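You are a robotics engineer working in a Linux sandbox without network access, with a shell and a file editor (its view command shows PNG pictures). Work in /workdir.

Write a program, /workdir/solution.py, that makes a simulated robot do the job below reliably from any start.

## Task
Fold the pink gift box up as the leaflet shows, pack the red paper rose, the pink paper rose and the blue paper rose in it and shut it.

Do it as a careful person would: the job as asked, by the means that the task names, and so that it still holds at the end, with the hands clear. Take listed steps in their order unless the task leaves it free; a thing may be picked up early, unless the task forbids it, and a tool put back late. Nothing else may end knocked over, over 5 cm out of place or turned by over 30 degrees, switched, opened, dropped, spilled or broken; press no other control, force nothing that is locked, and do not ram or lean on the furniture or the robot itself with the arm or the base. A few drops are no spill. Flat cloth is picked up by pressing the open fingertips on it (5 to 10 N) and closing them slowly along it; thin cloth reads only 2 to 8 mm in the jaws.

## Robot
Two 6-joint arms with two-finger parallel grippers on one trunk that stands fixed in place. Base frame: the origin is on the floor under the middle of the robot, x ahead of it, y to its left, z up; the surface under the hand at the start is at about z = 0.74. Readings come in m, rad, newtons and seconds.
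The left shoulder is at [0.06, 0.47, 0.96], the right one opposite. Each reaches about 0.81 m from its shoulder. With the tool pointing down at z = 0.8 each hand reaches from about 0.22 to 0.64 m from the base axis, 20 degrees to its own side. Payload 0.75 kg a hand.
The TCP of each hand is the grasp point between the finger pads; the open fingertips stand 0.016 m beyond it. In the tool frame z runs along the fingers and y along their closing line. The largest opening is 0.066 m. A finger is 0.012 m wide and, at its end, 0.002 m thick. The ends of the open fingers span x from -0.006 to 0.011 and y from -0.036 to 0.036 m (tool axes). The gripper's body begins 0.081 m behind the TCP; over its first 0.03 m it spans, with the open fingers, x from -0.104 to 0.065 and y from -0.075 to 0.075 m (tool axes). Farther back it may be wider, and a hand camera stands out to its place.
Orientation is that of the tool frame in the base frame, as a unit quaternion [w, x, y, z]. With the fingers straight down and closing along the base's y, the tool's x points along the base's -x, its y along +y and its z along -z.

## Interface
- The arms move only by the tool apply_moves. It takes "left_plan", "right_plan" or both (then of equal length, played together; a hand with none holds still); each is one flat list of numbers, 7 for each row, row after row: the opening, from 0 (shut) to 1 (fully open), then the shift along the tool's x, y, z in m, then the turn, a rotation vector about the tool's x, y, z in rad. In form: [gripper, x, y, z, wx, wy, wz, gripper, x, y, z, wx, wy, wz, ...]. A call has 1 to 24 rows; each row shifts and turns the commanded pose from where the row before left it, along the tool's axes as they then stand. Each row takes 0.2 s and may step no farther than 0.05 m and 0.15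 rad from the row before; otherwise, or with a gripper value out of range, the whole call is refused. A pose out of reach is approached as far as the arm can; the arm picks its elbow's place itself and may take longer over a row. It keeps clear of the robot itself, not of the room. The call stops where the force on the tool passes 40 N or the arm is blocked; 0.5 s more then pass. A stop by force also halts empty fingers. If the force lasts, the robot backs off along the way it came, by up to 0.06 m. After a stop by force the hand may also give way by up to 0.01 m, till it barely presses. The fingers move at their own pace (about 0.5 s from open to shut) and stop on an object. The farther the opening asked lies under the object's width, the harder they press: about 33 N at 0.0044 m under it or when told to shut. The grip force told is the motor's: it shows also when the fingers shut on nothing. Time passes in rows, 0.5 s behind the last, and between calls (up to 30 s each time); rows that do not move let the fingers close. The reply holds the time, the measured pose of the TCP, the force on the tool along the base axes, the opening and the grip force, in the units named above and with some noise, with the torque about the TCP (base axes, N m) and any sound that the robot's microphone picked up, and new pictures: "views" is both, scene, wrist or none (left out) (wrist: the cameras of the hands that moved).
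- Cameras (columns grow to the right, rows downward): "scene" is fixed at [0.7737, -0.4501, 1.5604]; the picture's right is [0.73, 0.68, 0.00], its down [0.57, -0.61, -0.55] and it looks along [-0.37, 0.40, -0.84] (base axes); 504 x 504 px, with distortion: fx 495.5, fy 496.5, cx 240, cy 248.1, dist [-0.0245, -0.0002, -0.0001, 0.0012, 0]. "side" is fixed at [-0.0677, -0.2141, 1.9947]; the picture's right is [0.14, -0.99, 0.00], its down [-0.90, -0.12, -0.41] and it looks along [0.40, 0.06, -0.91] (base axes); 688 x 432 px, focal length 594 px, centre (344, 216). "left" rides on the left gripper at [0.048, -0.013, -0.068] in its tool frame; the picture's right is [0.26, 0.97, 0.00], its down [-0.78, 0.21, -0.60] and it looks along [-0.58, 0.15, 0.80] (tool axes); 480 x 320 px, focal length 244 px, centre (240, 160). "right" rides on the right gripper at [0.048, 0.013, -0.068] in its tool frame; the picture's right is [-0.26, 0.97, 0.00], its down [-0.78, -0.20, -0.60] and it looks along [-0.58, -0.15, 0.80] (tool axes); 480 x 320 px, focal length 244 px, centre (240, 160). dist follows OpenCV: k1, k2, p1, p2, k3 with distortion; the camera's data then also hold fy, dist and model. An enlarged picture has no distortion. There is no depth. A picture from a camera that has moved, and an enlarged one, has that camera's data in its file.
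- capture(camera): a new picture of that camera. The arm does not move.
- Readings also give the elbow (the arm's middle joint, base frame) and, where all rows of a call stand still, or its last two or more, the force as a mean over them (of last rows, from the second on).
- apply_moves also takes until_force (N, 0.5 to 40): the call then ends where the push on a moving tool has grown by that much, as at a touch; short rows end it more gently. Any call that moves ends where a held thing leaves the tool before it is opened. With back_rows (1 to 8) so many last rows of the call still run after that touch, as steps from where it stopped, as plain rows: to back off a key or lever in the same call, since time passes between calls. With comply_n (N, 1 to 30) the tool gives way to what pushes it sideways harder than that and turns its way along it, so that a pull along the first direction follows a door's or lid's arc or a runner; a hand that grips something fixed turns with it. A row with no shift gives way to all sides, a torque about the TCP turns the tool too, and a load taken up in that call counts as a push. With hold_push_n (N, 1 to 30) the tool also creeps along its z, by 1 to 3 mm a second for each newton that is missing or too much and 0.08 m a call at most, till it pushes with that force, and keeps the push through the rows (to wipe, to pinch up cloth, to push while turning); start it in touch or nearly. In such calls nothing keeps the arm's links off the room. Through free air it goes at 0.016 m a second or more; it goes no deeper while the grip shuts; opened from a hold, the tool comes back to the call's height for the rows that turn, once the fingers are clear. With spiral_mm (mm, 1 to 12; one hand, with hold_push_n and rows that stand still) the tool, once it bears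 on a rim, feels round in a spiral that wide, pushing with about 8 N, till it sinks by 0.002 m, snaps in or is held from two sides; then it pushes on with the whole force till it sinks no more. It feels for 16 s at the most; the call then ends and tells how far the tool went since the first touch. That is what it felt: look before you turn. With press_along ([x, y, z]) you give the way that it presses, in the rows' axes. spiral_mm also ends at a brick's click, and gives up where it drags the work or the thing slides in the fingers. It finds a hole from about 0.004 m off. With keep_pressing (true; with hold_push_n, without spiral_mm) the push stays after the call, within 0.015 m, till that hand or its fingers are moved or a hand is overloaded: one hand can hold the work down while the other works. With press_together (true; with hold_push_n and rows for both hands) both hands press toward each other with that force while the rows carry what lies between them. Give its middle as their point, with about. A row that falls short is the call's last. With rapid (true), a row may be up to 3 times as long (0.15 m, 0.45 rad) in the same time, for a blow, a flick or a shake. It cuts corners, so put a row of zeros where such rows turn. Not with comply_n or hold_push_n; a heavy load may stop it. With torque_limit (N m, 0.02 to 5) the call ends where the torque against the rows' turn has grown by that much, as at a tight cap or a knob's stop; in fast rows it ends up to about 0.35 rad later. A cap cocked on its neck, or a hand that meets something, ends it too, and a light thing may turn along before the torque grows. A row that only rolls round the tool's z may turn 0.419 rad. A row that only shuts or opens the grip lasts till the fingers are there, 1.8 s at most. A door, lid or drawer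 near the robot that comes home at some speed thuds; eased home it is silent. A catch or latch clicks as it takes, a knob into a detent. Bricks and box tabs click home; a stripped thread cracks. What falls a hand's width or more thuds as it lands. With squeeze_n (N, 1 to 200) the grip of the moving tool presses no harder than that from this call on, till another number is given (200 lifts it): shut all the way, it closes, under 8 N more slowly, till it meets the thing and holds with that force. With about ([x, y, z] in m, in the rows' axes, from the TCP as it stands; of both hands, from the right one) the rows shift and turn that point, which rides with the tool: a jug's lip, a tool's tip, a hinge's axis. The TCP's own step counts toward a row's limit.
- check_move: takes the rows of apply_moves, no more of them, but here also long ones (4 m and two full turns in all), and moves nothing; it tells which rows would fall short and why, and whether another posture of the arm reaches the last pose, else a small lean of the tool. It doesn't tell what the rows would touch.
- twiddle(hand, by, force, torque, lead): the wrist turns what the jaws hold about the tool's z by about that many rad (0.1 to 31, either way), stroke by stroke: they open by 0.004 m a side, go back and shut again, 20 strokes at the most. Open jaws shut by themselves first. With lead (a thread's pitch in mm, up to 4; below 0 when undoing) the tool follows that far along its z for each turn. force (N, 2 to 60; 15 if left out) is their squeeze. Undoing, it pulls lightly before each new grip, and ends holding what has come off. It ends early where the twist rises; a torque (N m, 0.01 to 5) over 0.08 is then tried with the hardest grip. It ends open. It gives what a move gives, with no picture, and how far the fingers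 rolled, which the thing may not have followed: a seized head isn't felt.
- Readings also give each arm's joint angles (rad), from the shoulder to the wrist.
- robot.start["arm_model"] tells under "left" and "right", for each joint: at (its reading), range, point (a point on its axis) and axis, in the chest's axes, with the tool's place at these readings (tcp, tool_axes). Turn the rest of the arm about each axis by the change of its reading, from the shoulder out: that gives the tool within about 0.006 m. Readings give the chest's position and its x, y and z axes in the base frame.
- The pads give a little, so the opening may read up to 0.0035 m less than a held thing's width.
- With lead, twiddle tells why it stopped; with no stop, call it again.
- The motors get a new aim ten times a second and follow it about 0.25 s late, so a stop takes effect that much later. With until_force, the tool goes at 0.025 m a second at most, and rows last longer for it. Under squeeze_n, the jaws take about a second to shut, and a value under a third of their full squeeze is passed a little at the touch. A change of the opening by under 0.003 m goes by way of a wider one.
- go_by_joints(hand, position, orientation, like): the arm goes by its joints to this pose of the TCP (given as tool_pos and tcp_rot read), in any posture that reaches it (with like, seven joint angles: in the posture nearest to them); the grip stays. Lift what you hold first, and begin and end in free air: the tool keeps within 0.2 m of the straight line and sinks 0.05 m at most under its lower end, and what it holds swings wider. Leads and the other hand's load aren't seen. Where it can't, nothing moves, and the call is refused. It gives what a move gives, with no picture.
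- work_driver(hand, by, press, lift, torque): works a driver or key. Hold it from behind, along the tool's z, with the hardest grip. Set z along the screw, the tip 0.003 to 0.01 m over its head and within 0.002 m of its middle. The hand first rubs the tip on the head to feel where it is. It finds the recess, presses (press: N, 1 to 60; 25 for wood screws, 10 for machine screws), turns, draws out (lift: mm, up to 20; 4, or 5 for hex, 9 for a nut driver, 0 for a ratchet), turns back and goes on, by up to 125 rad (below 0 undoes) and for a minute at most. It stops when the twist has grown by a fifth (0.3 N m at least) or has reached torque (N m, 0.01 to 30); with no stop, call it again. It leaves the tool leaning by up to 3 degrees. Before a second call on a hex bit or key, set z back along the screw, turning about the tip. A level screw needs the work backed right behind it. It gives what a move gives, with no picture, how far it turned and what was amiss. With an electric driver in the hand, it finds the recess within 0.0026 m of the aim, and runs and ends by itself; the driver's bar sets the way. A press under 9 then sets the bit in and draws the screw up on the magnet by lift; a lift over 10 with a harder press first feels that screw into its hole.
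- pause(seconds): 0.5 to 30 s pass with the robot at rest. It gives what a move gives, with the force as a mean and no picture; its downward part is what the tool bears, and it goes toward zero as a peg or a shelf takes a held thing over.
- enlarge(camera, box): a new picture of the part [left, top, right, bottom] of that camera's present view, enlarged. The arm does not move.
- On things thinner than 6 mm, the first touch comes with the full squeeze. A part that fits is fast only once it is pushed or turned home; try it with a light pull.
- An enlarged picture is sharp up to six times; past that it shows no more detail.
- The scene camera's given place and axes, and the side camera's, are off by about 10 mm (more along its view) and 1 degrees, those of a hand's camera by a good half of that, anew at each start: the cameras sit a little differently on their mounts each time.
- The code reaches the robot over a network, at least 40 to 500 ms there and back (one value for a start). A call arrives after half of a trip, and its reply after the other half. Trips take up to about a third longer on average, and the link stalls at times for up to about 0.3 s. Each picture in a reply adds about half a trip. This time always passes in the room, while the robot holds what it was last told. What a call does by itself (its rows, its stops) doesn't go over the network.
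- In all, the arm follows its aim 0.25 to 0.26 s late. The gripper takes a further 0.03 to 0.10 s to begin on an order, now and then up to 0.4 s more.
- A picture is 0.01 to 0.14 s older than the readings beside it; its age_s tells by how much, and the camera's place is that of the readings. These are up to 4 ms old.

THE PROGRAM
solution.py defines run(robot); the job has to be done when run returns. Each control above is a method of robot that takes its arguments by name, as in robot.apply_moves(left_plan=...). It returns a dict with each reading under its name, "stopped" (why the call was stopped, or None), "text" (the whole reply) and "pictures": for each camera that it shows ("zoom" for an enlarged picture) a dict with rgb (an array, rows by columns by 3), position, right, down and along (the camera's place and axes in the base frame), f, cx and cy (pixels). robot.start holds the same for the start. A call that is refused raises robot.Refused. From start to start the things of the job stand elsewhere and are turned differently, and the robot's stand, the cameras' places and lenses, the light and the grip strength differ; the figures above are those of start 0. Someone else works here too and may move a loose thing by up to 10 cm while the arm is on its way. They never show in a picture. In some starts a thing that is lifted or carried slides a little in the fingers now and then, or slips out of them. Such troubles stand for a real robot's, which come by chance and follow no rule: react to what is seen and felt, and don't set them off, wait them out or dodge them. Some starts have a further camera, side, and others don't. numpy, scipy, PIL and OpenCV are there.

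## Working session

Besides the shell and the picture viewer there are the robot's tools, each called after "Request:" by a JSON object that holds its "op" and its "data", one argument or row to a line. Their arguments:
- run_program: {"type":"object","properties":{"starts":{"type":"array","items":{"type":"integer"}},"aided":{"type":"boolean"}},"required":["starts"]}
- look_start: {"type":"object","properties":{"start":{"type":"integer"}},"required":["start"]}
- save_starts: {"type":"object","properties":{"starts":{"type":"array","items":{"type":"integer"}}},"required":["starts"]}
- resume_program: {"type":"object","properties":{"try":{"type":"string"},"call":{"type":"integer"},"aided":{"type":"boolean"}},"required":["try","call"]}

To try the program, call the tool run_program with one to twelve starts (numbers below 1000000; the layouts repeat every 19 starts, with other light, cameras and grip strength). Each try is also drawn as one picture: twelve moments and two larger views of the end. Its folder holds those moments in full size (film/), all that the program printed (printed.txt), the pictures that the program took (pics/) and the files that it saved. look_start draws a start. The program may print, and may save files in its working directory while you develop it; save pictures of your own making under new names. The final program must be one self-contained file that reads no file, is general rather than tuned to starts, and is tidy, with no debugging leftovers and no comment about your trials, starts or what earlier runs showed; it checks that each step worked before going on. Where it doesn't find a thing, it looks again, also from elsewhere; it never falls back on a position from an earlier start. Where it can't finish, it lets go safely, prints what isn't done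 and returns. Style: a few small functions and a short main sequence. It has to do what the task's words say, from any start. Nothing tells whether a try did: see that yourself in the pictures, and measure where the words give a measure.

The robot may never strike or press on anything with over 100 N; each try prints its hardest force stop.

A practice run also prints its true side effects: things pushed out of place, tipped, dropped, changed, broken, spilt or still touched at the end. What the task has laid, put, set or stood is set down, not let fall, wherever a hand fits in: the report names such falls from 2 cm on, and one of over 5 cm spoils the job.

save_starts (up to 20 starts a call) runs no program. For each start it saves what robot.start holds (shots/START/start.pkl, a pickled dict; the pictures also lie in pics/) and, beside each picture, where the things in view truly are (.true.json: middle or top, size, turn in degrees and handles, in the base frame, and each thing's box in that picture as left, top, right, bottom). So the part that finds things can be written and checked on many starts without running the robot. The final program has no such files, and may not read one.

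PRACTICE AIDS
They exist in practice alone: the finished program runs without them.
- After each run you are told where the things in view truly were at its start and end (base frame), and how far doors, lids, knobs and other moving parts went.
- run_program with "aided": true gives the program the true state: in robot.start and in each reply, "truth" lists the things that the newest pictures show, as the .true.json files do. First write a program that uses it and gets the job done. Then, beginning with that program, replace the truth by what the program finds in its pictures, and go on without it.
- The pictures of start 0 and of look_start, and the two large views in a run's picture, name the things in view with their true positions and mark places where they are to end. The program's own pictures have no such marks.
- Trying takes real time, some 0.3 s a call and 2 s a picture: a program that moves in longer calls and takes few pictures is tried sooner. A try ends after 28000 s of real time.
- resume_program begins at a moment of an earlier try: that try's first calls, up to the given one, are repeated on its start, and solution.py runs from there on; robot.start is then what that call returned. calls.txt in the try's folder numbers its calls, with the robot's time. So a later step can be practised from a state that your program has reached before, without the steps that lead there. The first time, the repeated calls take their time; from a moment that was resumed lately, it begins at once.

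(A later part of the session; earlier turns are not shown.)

```bash
cd /workdir; ls dev; wc -l dev/*.py; cat mk.sh; cat dry.py
```

```text
PARTS
cal1.py
cal2.py
core.py
dbg.py
e1.py
e10.py
e11.py
e12.py
e13.py
e14.py
e15.py
e16.py
e2.py
e3.py
e4.py
e5.py
e6.py
e7.py
e8.py
e9.py
fing.py
flat.py
fold.py
kin0.py
lib.py
ortho.py
t1.py
t2.py
vis0.py
vision.py
   24 dev/cal1.py
   30 dev/cal2.py
  288 dev/core.py
   74 dev/dbg.py
    8 dev/e1.py
   12 dev/e10.py
   10 dev/e11.py
   13 dev/e12.py
   12 dev/e13.py
    4 dev/e14.py
   29 dev/e15.py
    9 dev/e16.py
   22 dev/e2.py
   18 dev/e3.py
   27 dev/e4.py
   18 dev/e5.py
   14 dev/e6.py
   29 dev/e7.py
   16 dev/e8.py
   16 dev/e9.py
   54 dev/fing.py
   98 dev/flat.py
  226 dev/fold.py
   10 dev/kin0.py
   64 dev/lib.py
   21 dev/ortho.py
   19 dev/t1.py
   21 dev/t2.py
   54 dev/vis0.py
  123 dev/vision.py
 1363 total
#!/bin/bash
# mk.sh experiment [state.pkl | run-number call]
cd /workdir; cat $(cat dev/PARTS) dev/dbg.py dev/$1.py > solution.py
if [ -n "$3" ]; then python3 - <<P
import pickle,glob
f=open(glob.glob('runs/$2_*/snaps.pkl')[0],'rb'); got=None
try:
    while True:
        d=pickle.load(f)
        if d['n']==$3: got=d
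except EOFError: pass
assert got; pickle.dump(got,open('tmp/state.pkl','wb'))
P
echo "BLOB='$(base64 -w0 tmp/state.pkl)'" >> solution.py
elif [ -n "$2" ]; then echo "BLOB='$(base64 -w0 $2)'" >> solution.py; fi
python3 -c "import ast;ast.parse(open('solution.py').read())"
"""dry.py start : runs solution.py on a purely kinematic stand-in (no contact, no pictures) to catch reach errors."""
import sys,os,pickle,runpy,json,base64,numpy as np
from scipy.spatial.transform import Rotation
S=sys.argv[1]; start=pickle.load(open(f'/workdir/shots/{S}/start.pkl','rb'))
import glob
truth=[t for f in glob.glob(f'/workdir/shots/{S}/pics/*.true.json') for t in json.load(open(f))['things']]
os.chdir('/workdir/tmp'); G=runpy.run_path('/workdir/solution.py')
class R:
    class Refused(Exception): pass
    def __init__(s):
        s.a={h:G['Arm'](start,h) for h in G['HANDS']}; s.start=dict(start,truth=truth); s.rows=0
        if 'BLOB' in G:
            d=pickle.loads(base64.b64decode(G['BLOB']))
            truth[:]=list(d['truth'].values())
            for h in s.a: s.a[h].aim=d['arms'][h]['aim']; s.a[h].joints=d['arms'][h]['joints']
    def reply(s):
        r=dict(start,truth=truth,stopped=None,text='')
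        for h,a in s.a.items():
            t=a.aim@G['frame'](origin=-G['TIP']); x,y,z,w=Rotation.from_matrix(t[:3,:3]).as_quat()
            q=np.zeros(7); q[a.used]=a.joints
            r.update({h+'_tool_pos':t[:3,3],h+'_tcp_rot':[w,x,y,z],h+'_joint angles':q,h+'_opening':a.grip*.066})
        return r
    def apply_moves(s,left_plan=None,right_plan=None,**k):
        for h,p in (('left',left_plan),('right',right_plan)):
            if p is None: continue
            a=s.a[h]
            for r in np.reshape(p,(-1,7)):
                m=3 if k.get('rapid') else 1
                assert np.linalg.norm(r[1:4])<=.05*m and np.linalg.norm(r[4:])<=.15*m,r
                a.aim=a.aim@G['frame'](origin=-G['TIP'])@G['frame'](G['turn'](r[4:]),r[1:4])@G['frame'](origin=G['TIP']); a.grip=r[0]
                q=a.solve(a.aim,a.joints); assert q is not None,'reach'; a.joints=q
        return s.reply()
    def pause(s,**k): return s.reply()
    def capture(s,camera): return dict(s.reply(),pictures={camera:start['pictures'].get(camera,start['pictures']['scene'])})
    def enlarge(s,**k): return dict(s.reply(),pictures={'zoom':start['pictures']['scene']})
GG=G['run'].__globals__; old=GG['shift_box']
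def sb(rig,box,target,*a,**k):
    old(rig,box,target,*a,**k)
    for t in truth:
        if t['name']=='pink gift box': t['centre']=[*target[:2,3],.741]; t['yaw']=180+np.degrees(np.arctan2(target[1,0],target[0,0]))
GG['shift_box']=sb
G['run'](R()); print('dry ok')
```

```bash
cd /workdir; cat dev/core.py; cat dev/dbg.py
```

```text
"""Folds the pink gift box as its leaflet shows, packs the three paper roses and shuts it."""
import re
from copy import copy

import cv2
import numpy as np
from scipy.ndimage import map_coordinates
from scipy.optimize import least_squares
from scipy.spatial.transform import Rotation

MM = 0.001
HANDS = ("left", "right")
TABLE_Z = 0.74
FULL_OPENING = 0.066
TIP = np.array([3.2, 0.0, 16.0]) * MM     # middle of the shut fingertips, tool frame
DOWN = np.diag([-1.0, 1.0, -1.0])         # the tool's axes with the fingers straight down


class Failed(Exception):
    """A step could not be done."""


# ---------------------------------------------------------------- geometry

def turn(vector):
    """Rotation matrix of a rotation vector."""
    return cv2.Rodrigues(np.asarray(vector, float))[0]


def turn_vector(matrix):
    return Rotation.from_matrix(matrix).as_rotvec()


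def about(axis, degrees):
    """Rotation matrix about x, y or z (0, 1, 2)."""
    return turn(np.eye(3)[axis] * np.radians(degrees))


def frame(rotation=np.eye(3), origin=(0, 0, 0)):
    result = np.eye(4)
    result[:3, :3], result[:3, 3] = rotation, origin
    return result


def twist(six):
    return frame(turn(six[:3]), six[3:])


def pivot(point, vector):
    """Frame that turns about an axis through a point."""
    rotation = turn(vector)
    return frame(rotation, point - rotation @ point)


def inverse(pose):
    return frame(pose[:3, :3].T, -pose[:3, :3].T @ pose[:3, 3])


def carry(pose, points):
    return np.asarray(points) @ pose[:3, :3].T + pose[:3, 3]


def unit(vectors):
    vectors = np.asarray(vectors, float)
    return vectors / (np.linalg.norm(vectors, axis=-1, keepdims=True) + 1e-12)


def gap(start, end):
    """Shift and turn (base axes) that lead from one pose to another."""
    return np.r_[end[:3, 3] - start[:3, 3], turn_vector(end[:3, :3] @ start[:3, :3].T)]


def camera_frame(picture):
    axes = Rotation.from_matrix(np.c_[picture["right"], picture["down"], picture["along"]])
    return frame(axes.as_matrix(), picture["position"])


def lifted(pose, height):
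    return frame(origin=(0, 0, height)) @ pose


def nudged(pose, six):
    return frame(turn(six[3:]) @ pose[:3, :3], pose[:3, 3] + six[:3])


# ---------------------------------------------------------------- arms

STIFFNESS = np.array([50.0, 320, 240, 45, 110, 20])          # of the joints, N m per rad
STICTION = np.array([2.5, 12, 5.5, 3, 5, 3]) * 1e-3          # by how much a moving joint trails, rad
NO_PUSH = np.zeros(6)


class Arm:
    """Kinematics of one arm. Its poses are those of the point between the fingertips."""

    def __init__(self, start, name):
        model = start["arm_model"][name]
        self.name = name
        self.used = [i for i, (low, high) in enumerate(model["range"]) if high > low]
        chest = np.array(start["chest position"])
        self.points = np.array(model["point"])[self.used] + chest
        self.axes = unit(np.array(model["axis"])[self.used])
        self.zero = np.array(model["at"])[self.used]
        self.limits = np.array(model["range"])[self.used] + [0.06, -0.06]
        axes = Rotation.from_matrix(np.array(model["tool_axes"]).T).as_matrix()
        self.home = frame(axes, model["tcp"] + chest) @ frame(origin=TIP)
        self.errors = np.zeros(18)      # of the joints' zeros, the arm's foot and the camera's mount
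        self.read(start)
        self.rest()
        self.aim = frame(DOWN, self.reading[:3, 3])
        self.camera = inverse(self.reading) @ camera_frame(start["pictures"][name])
        self.grip = min(1.0, self.opening / FULL_OPENING)

    def read(self, reply):
        w, x, y, z = reply[self.name + "_tcp_rot"]
        tool = frame(Rotation.from_quat([x, y, z, w]).as_matrix(), reply[self.name + "_tool_pos"])
        self.reading = tool @ frame(origin=TIP)
        self.joints = np.array(reply[self.name + "_joint angles"])[self.used]
        self.opening, self.squeeze = reply[self.name + "_opening"], reply[self.name + "_gripper_force"]
        self.load = np.r_[reply[self.name + "_force"], reply[self.name + "_wrist_torque"]]

    def rest(self):
        """The commanded pose has become the measured one."""
        self.aim, self.goal, self.push = self.reading, self.pose, NO_PUSH
        self.planned, self.heading, self.trim = self.solve(self.reading, self.joints), np.zeros(6), np.zeros(6)

    def learn(self, miss):
        """Later moves make up for this miss (shift and turn from the goal)."""
        self.trim = self.trim - miss
        self.goal = nudged(self.goal, miss)
        self.planned = self.reach(self.goal, self.planned)[1]

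    def correct(self, errors):
        self.errors = errors
        self.goal = self.correction(self.planned) @ self.forward(self.planned)[0]

    def links(self, joints):
        result = [np.eye(4)]
        for point, axis, angle in zip(self.points, self.axes, joints - self.zero):
            result.append(result[-1] @ pivot(point, axis * angle))
        return result

    def correction(self, joints, errors=None):
        """Frame that takes what is read at these joint angles to where it truly is."""
        errors = self.errors if errors is None else errors
        foot = frame(origin=self.points[1]) @ twist(errors[6:12]) @ frame(origin=-self.points[1])
        return foot @ self.links(joints + errors[:6])[-1] @ inverse(self.links(joints)[-1])

    @property
    def pose(self):
        return self.correction(self.joints) @ self.reading

    def forward(self, joints):
        """The pose at these joint angles, and its slope."""
        links = self.links(joints)
        pose = links[-1] @ self.home
        axes = np.array([link[:3, :3] @ axis for link, axis in zip(links, self.axes)])
        points = np.array([carry(link, point) for link, point in zip(links, self.points)])
        return pose, np.c_[np.cross(axes, pose[:3, 3] - points), axes].T

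    def solve(self, pose, joints):
        """Joint angles near the given ones at which the arm reads this pose, or None."""
        for _ in range(40):
            now, slope = self.forward(joints)
            miss = gap(now, pose)
            if np.abs(miss).max() < 1e-4:
                return joints
            step = np.linalg.solve(slope.T @ slope + 1e-5 * np.eye(6), slope.T @ miss)
            joints = np.clip(joints + step / max(1, np.abs(step).max() / 0.3), *self.limits.T)
        return None

    def reach(self, pose, joints):
        """What the arm reads at a true pose, and its joint angles there."""
        for _ in range(2):
            reading = inverse(self.correction(joints)) @ pose
            joints = self.solve(reading, joints)
            if joints is None:
                raise Failed(f"the {self.name} arm does not reach {np.round(pose[:3, 3], 3)}")
        return reading, joints

    def row(self, pose, grip, push):
        """Plans a row to a true pose, allowing for the joints' friction and for how they give under the push."""
        reading, joints = self.reach(pose, self.planned)
        change = 0.6 if push[2] < -15 else 2
        self.heading = np.clip(self.heading + np.clip((joints - self.planned) / 0.002, -change, change), -1, 1)
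        slope = self.forward(joints)[1]
        friction = np.linalg.solve(slope @ slope.T + 1e-6 * np.eye(6), slope @ (STICTION * STIFFNESS * self.heading))
        friction[2] *= np.clip(1 + push[2] / 15, 0, 1)
        aim = nudged(reading, slope @ (slope.T @ (friction + push) / STIFFNESS) + self.trim)
        move = frame(origin=TIP) @ inverse(self.aim) @ aim @ frame(origin=-TIP)
        self.aim, self.goal, self.grip, self.push, self.planned = aim, pose, grip, push, joints
        return [grip, *move[:3, 3], *turn_vector(move[:3, :3])]


class Rig:
    """Moves the arms along true poses and takes pictures with true camera poses."""

    def __init__(self, robot):
        self.robot = robot
        self.arms = {hand: Arm(robot.start, hand) for hand in HANDS}
        self.reply = robot.start

    def note(self, reply):
        self.reply = reply
        for arm in self.arms.values():
            arm.read(reply)

    def rows(self, paths, step, swing):
        """Cuts paths of (pose, grip, push) into rows, each with the arm's state after it and its leg of the path."""
        arms = {hand: copy(self.arms[hand]) for hand in paths}
        rows = {hand: [] for hand in paths}
        for leg, goals in enumerate(zip(*paths.values())):
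            starts = [copy(arm) for arm in arms.values()]
            ways = [gap(start.goal, goal[0]) for start, goal in zip(starts, goals)]
            count = int(max(max(np.linalg.norm(way[:3]) / step, np.linalg.norm(way[3:]) / swing,
                                np.linalg.norm(goal[2][:3] - start.push[:3]) / 8)
                            for start, way, goal in zip(starts, ways, goals)) + 0.95) or 1
            for hand, start, way, (_, grip, push) in zip(paths, starts, ways, goals):
                for share in np.arange(1, count + 1) / count:
                    row = arms[hand].row(nudged(start.goal, way * share), start.grip + (grip - start.grip) * share,
                                         start.push + (push - start.push) * share)
                    rows[hand].append((row, copy(arms[hand]), leg))
        if any(arm.grip != self.arms[hand].grip for hand, arm in arms.items()):
            for hand, arm in arms.items():      # the fingers are quicker than the arm: they wait a row
                rows[hand].append(([0.0] * 7, arm, leg))
                grips = [self.arms[hand].grip] + [state.grip for _, state, _ in rows[hand]]
                rows[hand] = [([grip, *row[1:]], *rest) for grip, (row, *rest) in zip(grips, rows[hand])]
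        return rows

    def move(self, paths, step=0.03, swing=0.1, **options):
        """Plays the paths together. Tells whether they ran to their end."""
        rows = self.rows(paths, step, swing)
        for first in range(0, len(next(iter(rows.values()))), 24):
            parts = {hand: rows[hand][first:first + 24] for hand in rows}
            plans = {hand + "_plan": [float(x) for row, *_ in part for x in row] for hand, part in parts.items()}
            reply = self.robot.apply_moves(**plans, **options)
            stop = re.search(r"in row (\d+)", reply["stopped"] or "")
            for hand, part in parts.items():
                row, state, self.leg = part[min(int(stop[1]), len(part)) - 1 if stop else -1]
                vars(self.arms[hand]).update(vars(state), grip=row[0])
            self.note(reply)
            if reply["stopped"] or "out of reach" in reply["text"]:
                for hand in parts:
                    self.arms[hand].rest()
                return False
        return True

    def follow(self, hand, path, **options):
        """Like move, but goes on where the call ended only because the card no longer pressed on the fingers."""
        for _ in range(5):
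            if self.move({hand: path}, **options):
                return True
            if "left the tool" not in (self.reply["stopped"] or ""):
                break
            path = path[self.leg:]
        return False

    def go(self, hand, *poses, grip=None, push=NO_PUSH, **options):
        grip = self.arms[hand].grip if grip is None else grip
        return self.move({hand: [(pose, grip, push) for pose in poses]}, **options)

    def fly(self, hand, *poses, **options):
        """A move through free air, which also tells how far the arm hangs off its goal."""
        arm = self.arms[hand]
        if self.go(hand, *poses, **options):
            arm.learn(gap(arm.goal, arm.pose))

    def hop(self, hand, pose, height=0.075, **options):
        """Up to this height over the table, across with the wrist turning the way it can, and down to the pose."""
        arm = self.arms[hand]
        start, end = (lifted(p, max(0, TABLE_Z + height - p[2, 3])) for p in (arm.goal, pose))
        joints = arm.reach(end, arm.planned * [1, 1, 1, 0, 1, 0])[1]
        middle = frame(arm.forward((arm.planned + joints) / 2)[0][:3, :3], (start[:3, 3] + end[:3, 3]) / 2)
        if abs(joints[5] - arm.planned[5]) > 2:
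            self.fly(hand, start, middle, end, **options)
        elif np.abs(gap(start, end)[:2]).max() > 0.02:
            self.fly(hand, start, end, **options)
        if np.abs(gap(arm.goal, pose)).max() > 0.002:
            self.fly(hand, pose, **options)

    def wait(self, seconds):
        self.note(self.robot.pause(seconds=seconds))

    def look(self, camera):
        if camera in HANDS:
            self.wait(0.6)
        picture = self.robot.capture(camera=camera)["pictures"][camera]
        return View(picture, self.arms.get(camera))

import pickle, time, os
np.set_printoptions(precision=4,suppress=True,linewidth=200)
LOG=open('log.txt','w')
def log(*a): print(*a,file=LOG,flush=True)
SHORT={'left side':'Ls','right side':'Rs','left front ear':'LF','right front ear':'RF','left back ear':'LB','right back ear':'RB','front wall':'fw','wall top':'wt','inner wall':'iw','back wall':'bw','lid':'lid','left lid wing':'Lw','right lid wing':'Rw','lid flap':'fl'}
class Spy:
    """wraps the robot, keeps the truth"""
    def __init__(s,robot):
        s._r=robot; s.Refused=robot.Refused; s.start=robot.start; s.truth={}; s.n=0; s.fresh=set(); s.eat(robot.start)
    def eat(s,r):
        for t in r.get('truth',[]):
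            k=t['name'].replace('pink gift box','').strip(); s.truth[k]=t; s.fresh.add(k)
        if 'sound' in r or 'click' in r['text'] or 'thud' in r['text']: log('   call',s.n,'SOUND',[l for l in r['text'].split('\n') if 'sound' in l or 'click' in l or 'thud' in l])
        if r['stopped']: log('   call',s.n,'STOPPED',r['stopped'])
        if 'out of reach' in r['text']: log('   call',s.n,[l for l in r['text'].split('\n') if 'out of reach' in l])
        return r
    def __getattr__(s,n):
        def f(**k):
            snap(); r=getattr(s._r,n)(**k); s.n+=1; return s.eat(r)
        return f
    def angles(s):
        o=' '.join(f"{SHORT[k]}={s.truth[k]['now']:.1f}" for k in SHORT if k in s.fresh and abs(s.truth[k]['now'])>0.55)
        if '' in s.fresh: t=s.truth['']; o+=f" box={t['centre']},{t['yaw']},{t['tilt']}"
        s.fresh=set(); return o
    def place(s):
        t=s.truth['']; return np.array([t['centre'][0],t['centre'][1],np.radians((t['yaw']%360)-180)])
def zoom(rig,c,P,half):
    pic=FIXED[c]; d=np.array(P)-pic['position']; z=d@pic['along']
    u,v=pic['cx']+pic['f']*(d@pic['right'])/z,pic['cy']+pic['f']*(d@pic['down'])/z; H,W=pic['shape']; a=half*pic['f']/z; b=a*H/W
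    u=np.clip(u,a,W-a); v=np.clip(v,b,H-b)
    return rig.robot.enlarge(camera=c,box=[int(u-a),int(v-b),int(u+a),int(v+b)])['pictures']['zoom']
FIXED={}
MEM={}; RIG=[]; SNAPS=open('snaps.pkl','wb')
def snap():
    if RIG:
        rig=RIG[0]; pickle.dump(dict(arms={h:a.__dict__ for h,a in rig.arms.items()},FIXED=FIXED,extra=MEM,n=rig.robot.n,truth=rig.robot.truth),SNAPS); SNAPS.flush()
import atexit; atexit.register(snap)
def mark(rig,name): log('MARK',name,'at call',rig.robot.n); snap()
def begin(robot):
    spy=Spy(robot)
    for c in ('scene','side'):
        p=robot.start.get('pictures',{}).get(c)
        if p: FIXED[c]={**{k:v for k,v in p.items() if k!='rgb'},'shape':p['rgb'].shape[:2]}
    RIG.append(Rig(spy)); return RIG[0]
def restore(robot,blob):
    import base64
    d=pickle.loads(base64.b64decode(blob)); rig=Rig.__new__(Rig); rig.robot=Spy(robot); rig.robot.n=d['n']; rig.reply=robot.start; rig.arms={}
    rig.robot.truth={**d.get('truth',{}),**rig.robot.truth}
    for h,a in d['arms'].items(): rig.arms[h]=Arm.__new__(Arm); rig.arms[h].__dict__.update(a)
    FIXED.update(d['FIXED']); MEM.update(d['extra']); RIG.append(rig); return rig,MEM
def state(rig,box,tag,*hands):
    s=''
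    for h in hands:
        a=rig.arms[h]; p=carry(inverse(box),a.pose[:3,3])*1e3; g=gap(a.goal,a.pose); e=np.r_[g[:3]@box[:3,:3]*1e3,g[3:]@box[:3,:3]*57.3]
        s+=f" {h[0]}:{np.round(p,1)} miss{np.round(e,1)} F{np.round(np.array(rig.reply[h+'_force'])@box[:3,:3],0)} op{a.opening*1e3:.1f},{rig.reply[h+'_gripper_force']:.0f}N"
    log(f'[{rig.robot.n}]',tag,s,'|',rig.robot.angles())
def truebox(rig):
    return planar(*(rig.robot.place()+MEM['off']))
def spot(rig,h,box,s):
    return np.round(carry(inverse(box)@rig.arms[h].pose,np.array(s)*MM)*1e3,1)

def fold1(rig,name,pt,out,sp,L,top,R,good,h='right',tries=4,quiet=False):
    arm=rig.arms[h]; names=name.split('+')
    ang=lambda: sum(rig.robot.truth[n]['now'] for n in names)
    def st(t):
        if quiet and not t.startswith(('top','off')): return
        b=truebox(rig); p=inverse(hinge_frame(b,pt,out))@arm.pose; a,c=sorted([carry(p,[0,s*arm.opening/2,0])[[0,2]]*1e3 for s in (1,-1)],key=lambda x:x[0])
        g=gap(arm.goal,arm.pose); R_=hinge_frame(b,pt,out)[:3,:3]
        log(f'[{rig.robot.n}]',t,np.round(a,1),np.round(c,1),'miss',np.round(g[:3]@R_*1e3),np.round(g[3:]@R_*57.3,1)[1],'F',np.round(arm.load[:3]@R_),f'op {arm.opening*1e3:.1f} {arm.squeeze:.0f}N',"a=",[rig.robot.truth[n]['now'] for n in names],rig.robot.truth['']['centre'][:2],rig.robot.truth['']['yaw'])
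    for k in range(tries):
        a0=max(0,ang())
        if a0>good: break
        fold_pass(rig,h,hinge_frame(truebox(rig),pt,out),sp,L,a0,top,R,st)
```

```bash
cd /workdir; cat dev/fold.py; cat dev/e15.py; cat dev/e16.py
```

```text
def hinge_frame(box, point, outward):
    """x outward across the hinge, z up; origin on the table under the hinge"""
    return box @ frame(about(2, outward), np.r_[point, 0] * MM)

def straddle(hinge, spin, back, roll, opening, force=0, lift=0, pinch=0):
    """The inner fingertip stands on the card, back mm behind the hinge; the hand is rolled inward about it."""
    inner = np.array([-back, 0, 2.5 + lift])
    across = about(1, -roll)[:, 0]
    pose = hand_pose(hinge, inner + across * (opening / 2 + 1.4), (-roll, 0), spin)
    down = np.array([0, 0, -force])
    return pose, np.clip((opening - pinch) / 66, 0, 1), np.r_[down, np.cross(carry(hinge, inner * MM) - pose[:3, 3], down)]

def panel_edge(depth, back, angle):
    """The panel's outer corner, seen from the inner fingertip."""
    a = np.radians(angle)
    return np.array([back + depth * np.cos(a) + 1.25 * np.sin(a), depth * np.sin(a) - 1.25 * np.cos(a) - 1.25])

def carrying_roll(depth, back, start, angle):
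    """Roll that keeps the edge, met at the angle start, at the same place on the outer finger."""
    x, z = panel_edge(depth, back, start)
    up = z + x * np.radians(2.3)
    x, z = panel_edge(depth, back, angle)
    return np.degrees(np.arctan2(z, x) - np.arcsin(up / np.hypot(x, z)))

def touching_opening(depth, back, angle, roll):
    """Opening at which the outer finger touches the panel."""
    a, r = np.radians([angle, roll])
    x, z = panel_edge(depth, back, angle)
    by_edge = x * np.cos(r) + z * np.sin(r) - 0.08 * (z * np.cos(r) - x * np.sin(r))
    by_tip = (back * np.sin(a) + 1.25 * (1 + np.cos(a))) / np.sin(a - r) if angle - roll > 80 else 0
    return max(by_edge, by_tip) - 1.4

SEATED = -2.2
def tip_heights(arm, hinge):
    """Heights (mm) of the inner and the outer fingertip."""
    tips = carry(inverse(hinge) @ arm.pose, np.outer([1, -1], [0, arm.opening / 2, 0]))
    return tips[np.argsort(tips[:, 0]), 2] / MM

def fold_pass(rig, hand, hinge, spin, depth, start, top, most_roll, st=lambda t: 0):
    arm, press = rig.arms[hand], 27
    flat = start < 3.5
    back = min(46, 63 - depth * (np.cos(np.radians(start)) - 0.05 * np.sin(np.radians(start))))
    seated = SEATED if start < 8 else SEATED / 2

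    def stance(*numbers, **more):
        return straddle(hinge, spin, back, *numbers, **more)
    rig.hop(hand, stance(seated, 66, lift=50)[0], grip=1)
    rig.fly(hand, stance(seated, 66, lift=7)[0])
    rig.move({hand: [stance(seated, 66, lift=1), stance(seated, 66, press)]})
    press -= np.clip(arm.load[2] - 27, 0, 8)
    st('press')
    if flat:
        arm.correct(arm.errors - np.eye(18)[11] * np.clip(tip_heights(arm, hinge)[0] - 2.5, -3, 3) * MM)
    opening = touching_opening(depth, back, start, seated)
    for _ in range(4 if start < 32 else 1):
        rig.move({hand: [stance(seated, opening, press, pinch=1.5)] * 2})
        if arm.squeeze > 2.5:
            break
        opening = arm.opening / MM - 1.5
    st('close')
    felt = arm.opening / MM + arm.squeeze / 20
    reach = back + (felt - touching_opening(depth, back, start, seated)) * (start < 32)
    path, roll = [], seated
    if flat:
        inner, outer = tip_heights(arm, hinge)
        roll -= np.clip(outer - inner + 3.3, 0, 2)
        rig.move({hand: [stance(roll, felt, press), stance(roll, felt, press, pinch=4)]})
        st(f'seat {roll:.1f}')
    elif start < 32:
        path = [stance(roll, felt, press, pinch=np.interp(start, [12, 30], [4, 2.5]))]
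    steps = []
    for angle in np.linspace(start, top, int((top - start) / 3) + 2)[1:]:
        if angle - roll < 50:
            roll = carrying_roll(depth, reach, start, angle)
            if roll > most_roll + 2:
                break
        else:
            x, z = panel_edge(min(0.72 * depth, reach - 9), reach, angle)
            roll = min(most_roll, roll + 2.5, np.degrees(np.arctan2(z, x)) if angle > 120 else 90)
            x, z = panel_edge(depth, reach, angle)
            if x + (z - 2) * np.tan(np.radians(roll + 4)) < 1.5:
                break
        opening = touching_opening(depth, reach, angle, roll)
        steps.append(stance(roll, opening, press, pinch=np.interp(angle - roll, [15, 25, 35, 50], [4, 3.3, 1.5, 0])))
        last = roll, opening, angle
    rig.move({hand: path + steps[::-2][::-1]})
    st(f'top {np.round(last)} reach {reach:.1f}')
    for _ in range(5 * (last[2] > 145)):
        if arm.pose[2, 3] < arm.goal[2, 3] + 0.0025:
            break
        rig.wait(2); st('wait')
    rig.wait(5 if last[2] > 145 else 2)
    rig.move({hand: [stance(last[0], o, 16) for o in np.linspace(last[1], 66, 4)[1:]]
              + [stance(last[0], 66, lift=4), stance(last[0], 66, lift=30), stance(0, 66, lift=50)]})
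    st('off')

def pressing(force):
    return np.array([0, 0, -force, 0, 0, 0.0])

def hold(rig, hand, box, point, lean=30, force=20):
    """Presses the box on the table with the shut fingers, leaning toward the hand's own side."""
    side = 1 if hand == "left" else -1
    def at(height):
        return hand_pose(box, (*point, height), (0, side * lean), side * 90)
    rig.hop(hand, at(50), grip=0)
    rig.fly(hand, at(9))
    rig.move({hand: [(at(3), 0, NO_PUSH), (at(3), 0, pressing(force))]})

def let_go(rig, hand):
    pose = rig.arms[hand].goal
    rig.go(hand, lifted(pose, 0.004), lifted(pose, 0.08))

def fold_ear(rig, hand, box, sx, sy, top, st):
    """sx, sy: the signs of the ear's corner."""
    def at(angle, height=24):
        a = np.radians(angle)
        return hand_pose(box, (sx * (71.5 - 36 * np.sin(a)), sy * (73.3 + 36 * np.cos(a)), height), (0, 0), sx * sy * (angle - 90))
    over = frame(origin=box[:3, 0] * sx * 0.011)
    rig.hop(hand, hand_pose(box, (sx * 60, sy * 110, 75)), grip=0.7)
    rig.fly(hand, over @ at(0, 60))
    rig.fly(hand, over @ at(0))
    rig.go(hand, at(0), grip=0.01, step=0.004); st('pinch')
    rig.go(hand, *[at(a) for a in np.linspace(0, 70, 6)[1:]], swing=0.14); st('half')
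    rig.go(hand, *[at(a) for a in np.linspace(70, top, 6)[1:]], swing=0.14); st('top')
    rig.wait(5)
    rig.go(hand, *[at(a) for a in np.linspace(top, 88, 4)[1:]], swing=0.14)
    rig.go(hand, at(88), grip=0.35)
    rig.go(hand, at(88, 75)); st('off')

def shift_box(rig, box, target, sx, angle, hand="right"):
    """Slides the box by the raised side that stands at this angle."""
    def at(place, lift=0):
        a = np.radians(angle)
        return lifted(hand_pose(place, (sx * (71.5 + 23 * np.cos(a)), -20, 24), (sx * (90 - angle), 0), 90), lift * MM)
    rig.hop(hand, at(box, 40), grip=0.45)
    rig.fly(hand, at(box))
    rig.go(hand, at(box), grip=0)
    rig.go(hand, at(box, 2), at(target, 2), step=0.015, swing=0.05)
    rig.go(hand, at(target), grip=0.45)
    rig.go(hand, at(target, 55))


def heading(degrees):
    return np.array([np.cos(np.radians(degrees)), np.sin(np.radians(degrees))])

def wall_point(angles, along, out=1.25):
    """(Y, Z) on the inner wall, this far from its crease; the angles are those of front wall, wall top and inner wall."""
    wall, top, inner = np.cumsum(angles)
    return [76.5, 1.25] + 43.2 * heading(wall) + 6.7 * heading(top) + along * heading(inner) + out * heading(inner - 90)

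def front_stance(box, tip, lean, opening, finger=0, aside=0):
    """The tip of the finger toward the lid (-1) or away from it (1), or their middle (0), is at (Y, Z)."""
    middle = tip - finger * opening / 2 * heading(-lean)
    return hand_pose(box, (38 * aside, *middle), (18 * aside, lean)), np.clip(opening / 66, 0, 1), NO_PUSH

def table_pose(point, height, lean=(0, 0), spin=0):
    return hand_pose(planar(*point, 0), (0, 0, height), lean, spin)

def pick(rig, hand, pose):
    rig.hop(hand, lifted(pose, 0.045), grip=1)
    rig.fly(hand, pose)
    rig.go(hand, pose, grip=0, squeeze_n=5)
    state(rig, np.eye(4), 'grip', hand)
    rig.go(hand, lifted(pose, 0.08))
    state(rig, np.eye(4), 'up', hand)

def put(rig, hand, pose, room=8):
    arm = rig.arms[hand]
    rig.hop(hand, lifted(pose, 0.05), 0.085)
    rig.fly(hand, lifted(pose, 0.008))
    rig.go(hand, pose)
    state(rig, np.eye(4), 'down', hand)
    rig.go(hand, pose, grip=min(1, (arm.opening + room * MM) / FULL_OPENING), squeeze_n=200)
    rig.go(hand, lifted(pose, 0.08))

def raise_front(rig, box, bent, st):
    def scoop(bend, off=0):
        tip = wall_point((0, 3, bend - 3), 40.5) - np.interp(bend, [20, 70], [9, 15]) * heading(67) + [off, 0]
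        return front_stance(box, tip, 20, 26, 1)

    def pinched(wall, opening=0):
        lean = np.interp(wall, [30, 90], [20, -5])
        return front_stance(box, wall_point((wall, 3, 87 - lean - wall), 25, 0), lean, opening)
    rig.hop("left", lifted(scoop(bent, 8)[0], 0.04), grip=0.4)
    rig.fly("left", scoop(bent, 8)[0])
    rig.move({"left": [scoop(bend) for bend in np.linspace(bent, 68, 6)]}); st('scoop')
    rig.move({"left": [pinched(0, 3), pinched(0)]}, step=0.005); st('pinch')
    rig.move({"left": [pinched(wall) for wall in range(10, 41, 10)]}); st('40')
    rig.move({"left": [pinched(wall) for wall in range(50, 91, 10)]}); st('90')
    rig.wait(5)
    rig.move({"left": [pinched(wall) for wall in (80, 70, 60)] + [pinched(58, 30)]})
    rig.go("left", lifted(rig.arms["left"].goal, 0.05)); st('off')

def roll_front(rig, box, angles, st):
    def pushing(angles, lean):
        return front_stance(box, wall_point(angles, 29, 2.5), lean, 0, -1, 1)

    def rolling(bend, along=32):
        top = min(0.6 * bend, 88)
        tip = wall_point((91, top, bend - top), along, 3)
        wall = np.interp(bend, [90, 115], [85, 78])
        return front_stance(box, tip, 5, np.interp(bend, [45, 75], [0, 1]) * max(0, wall - tip[0]), -1, 1)

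    def closing(opening, height):
        return front_stance(box, np.array([78, height]), 3, opening, 1, 1)
    start = front_stance(box, wall_point(angles, 29) + [14, -2], 20, 0, 0, 1)[0]
    rig.hop("left", lifted(start, 0.04), 0.11, grip=0)
    rig.fly("left", start)
    rig.move({"left": [pushing((60, 12, 14), 20), pushing((75, 12, 14), 20), pushing((90, 15, 15), 10)]}, step=0.012); st('wall 90')
    for bends in ((40, 50, 60, 70, 80, 90), (100, 115, 125, 135, 142)):
        rig.follow("left", [rolling(bend) for bend in bends], step=0.012); st(f'bend {bends[-1]}')
    rig.follow("left", [closing(*p) for p in ((27, 22), (23, 24), (19, 26), (15, 28), (11, 29), (7, 29), (7, 22))]); st('closed')

def press_top(rig, box, st):
    def at(height):
        return hand_pose(box, (-50, 71, height), (-12, -15), -90)
    rig.go("right", hand_pose(box, (-20, -40, 30), (0, -30), -90), hand_pose(box, (-50, -20, 70), (-12, -15), -90))
    rig.fly("right", at(70))
    rig.fly("right", at(55))
    for force in (0, 10, 18, 26):
        rig.go("right", at(46), push=pressing(force)); st(f'press {force}')
    rig.go("right", at(48), at(70), hand_pose(box, (-50, -40, 80), (-12, -15), -90))
    pose = rig.arms["left"].pose
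    rig.go("left", pose, grip=0.35); st('open')
    rig.go("left", lifted(pose, 0.06)); st('done')
def ears(rig,worker,holder,sy):
    box=truebox(rig)
    hold(rig,holder,box,(0,100 if sy<0 else -140),20); state(rig,box,'hold',holder)
    for sx in (1,-1):
        box=truebox(rig)
        fold_ear(rig,worker,box,sx,sy,150,lambda t: t in ('pinch','off') and state(rig,box,t,worker))
    let_go(rig,holder); mark(rig,'ears')
def front(rig):
    box=truebox(rig)
    rig.hop('left',hand_pose(box,(0,165,80),(0,20)),grip=0.4)
    hold(rig,'right',box,(0,-30),30); mark(rig,'held')
    def st(t):
        state(rig,box,t,'left')
        if t in ('bend 90','bend 135','bend 175','done'): zoom(rig,'scene',carry(box,[0,.07,.03]),0.1)
    T=rig.robot.truth
    raise_front(rig,truebox(rig),T['wall top']['now']+T['inner wall']['now'],st); mark(rig,'up')
    roll_front(rig,truebox(rig),[T[k]['now'] for k in ('front wall','wall top','inner wall')],st)
    let_go(rig,'right'); mark(rig,'front')
def run(robot):
    rig,ex=restore(robot,BLOB)
    pick(rig,'left',table_pose((.345,.172),6))
    put(rig,'left',table_pose((.44,.22),6))
    shift_box(rig,truebox(rig),planar(.33,-.04,0),1,88); state(rig,truebox(rig),'shift')
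    ears(rig,'right','left',-1)
    ears(rig,'left','right',1)
    rig.hop('right',park_pose('right'))
    fold1(rig,'wall top+inner wall',(0,123),90,90,44,148,30,12,'left',2,True)
    mark(rig,'raised')
    front(rig)
def run(robot):
    rig,ex=restore(robot,BLOB)
    box=truebox(rig)
    def st(t):
        state(rig,box,t,'right' if 'press' in t else 'left')
        if t in ('closed','press 26','done'): zoom(rig,'scene',carry(box,[0,.07,.05]),0.14)
    T=rig.robot.truth
    roll_front(rig,truebox(rig),[T[k]['now'] for k in ('front wall','wall top','inner wall')],st); mark(rig,'closed')
    press_top(rig,truebox(rig),st); mark(rig,'front')
```

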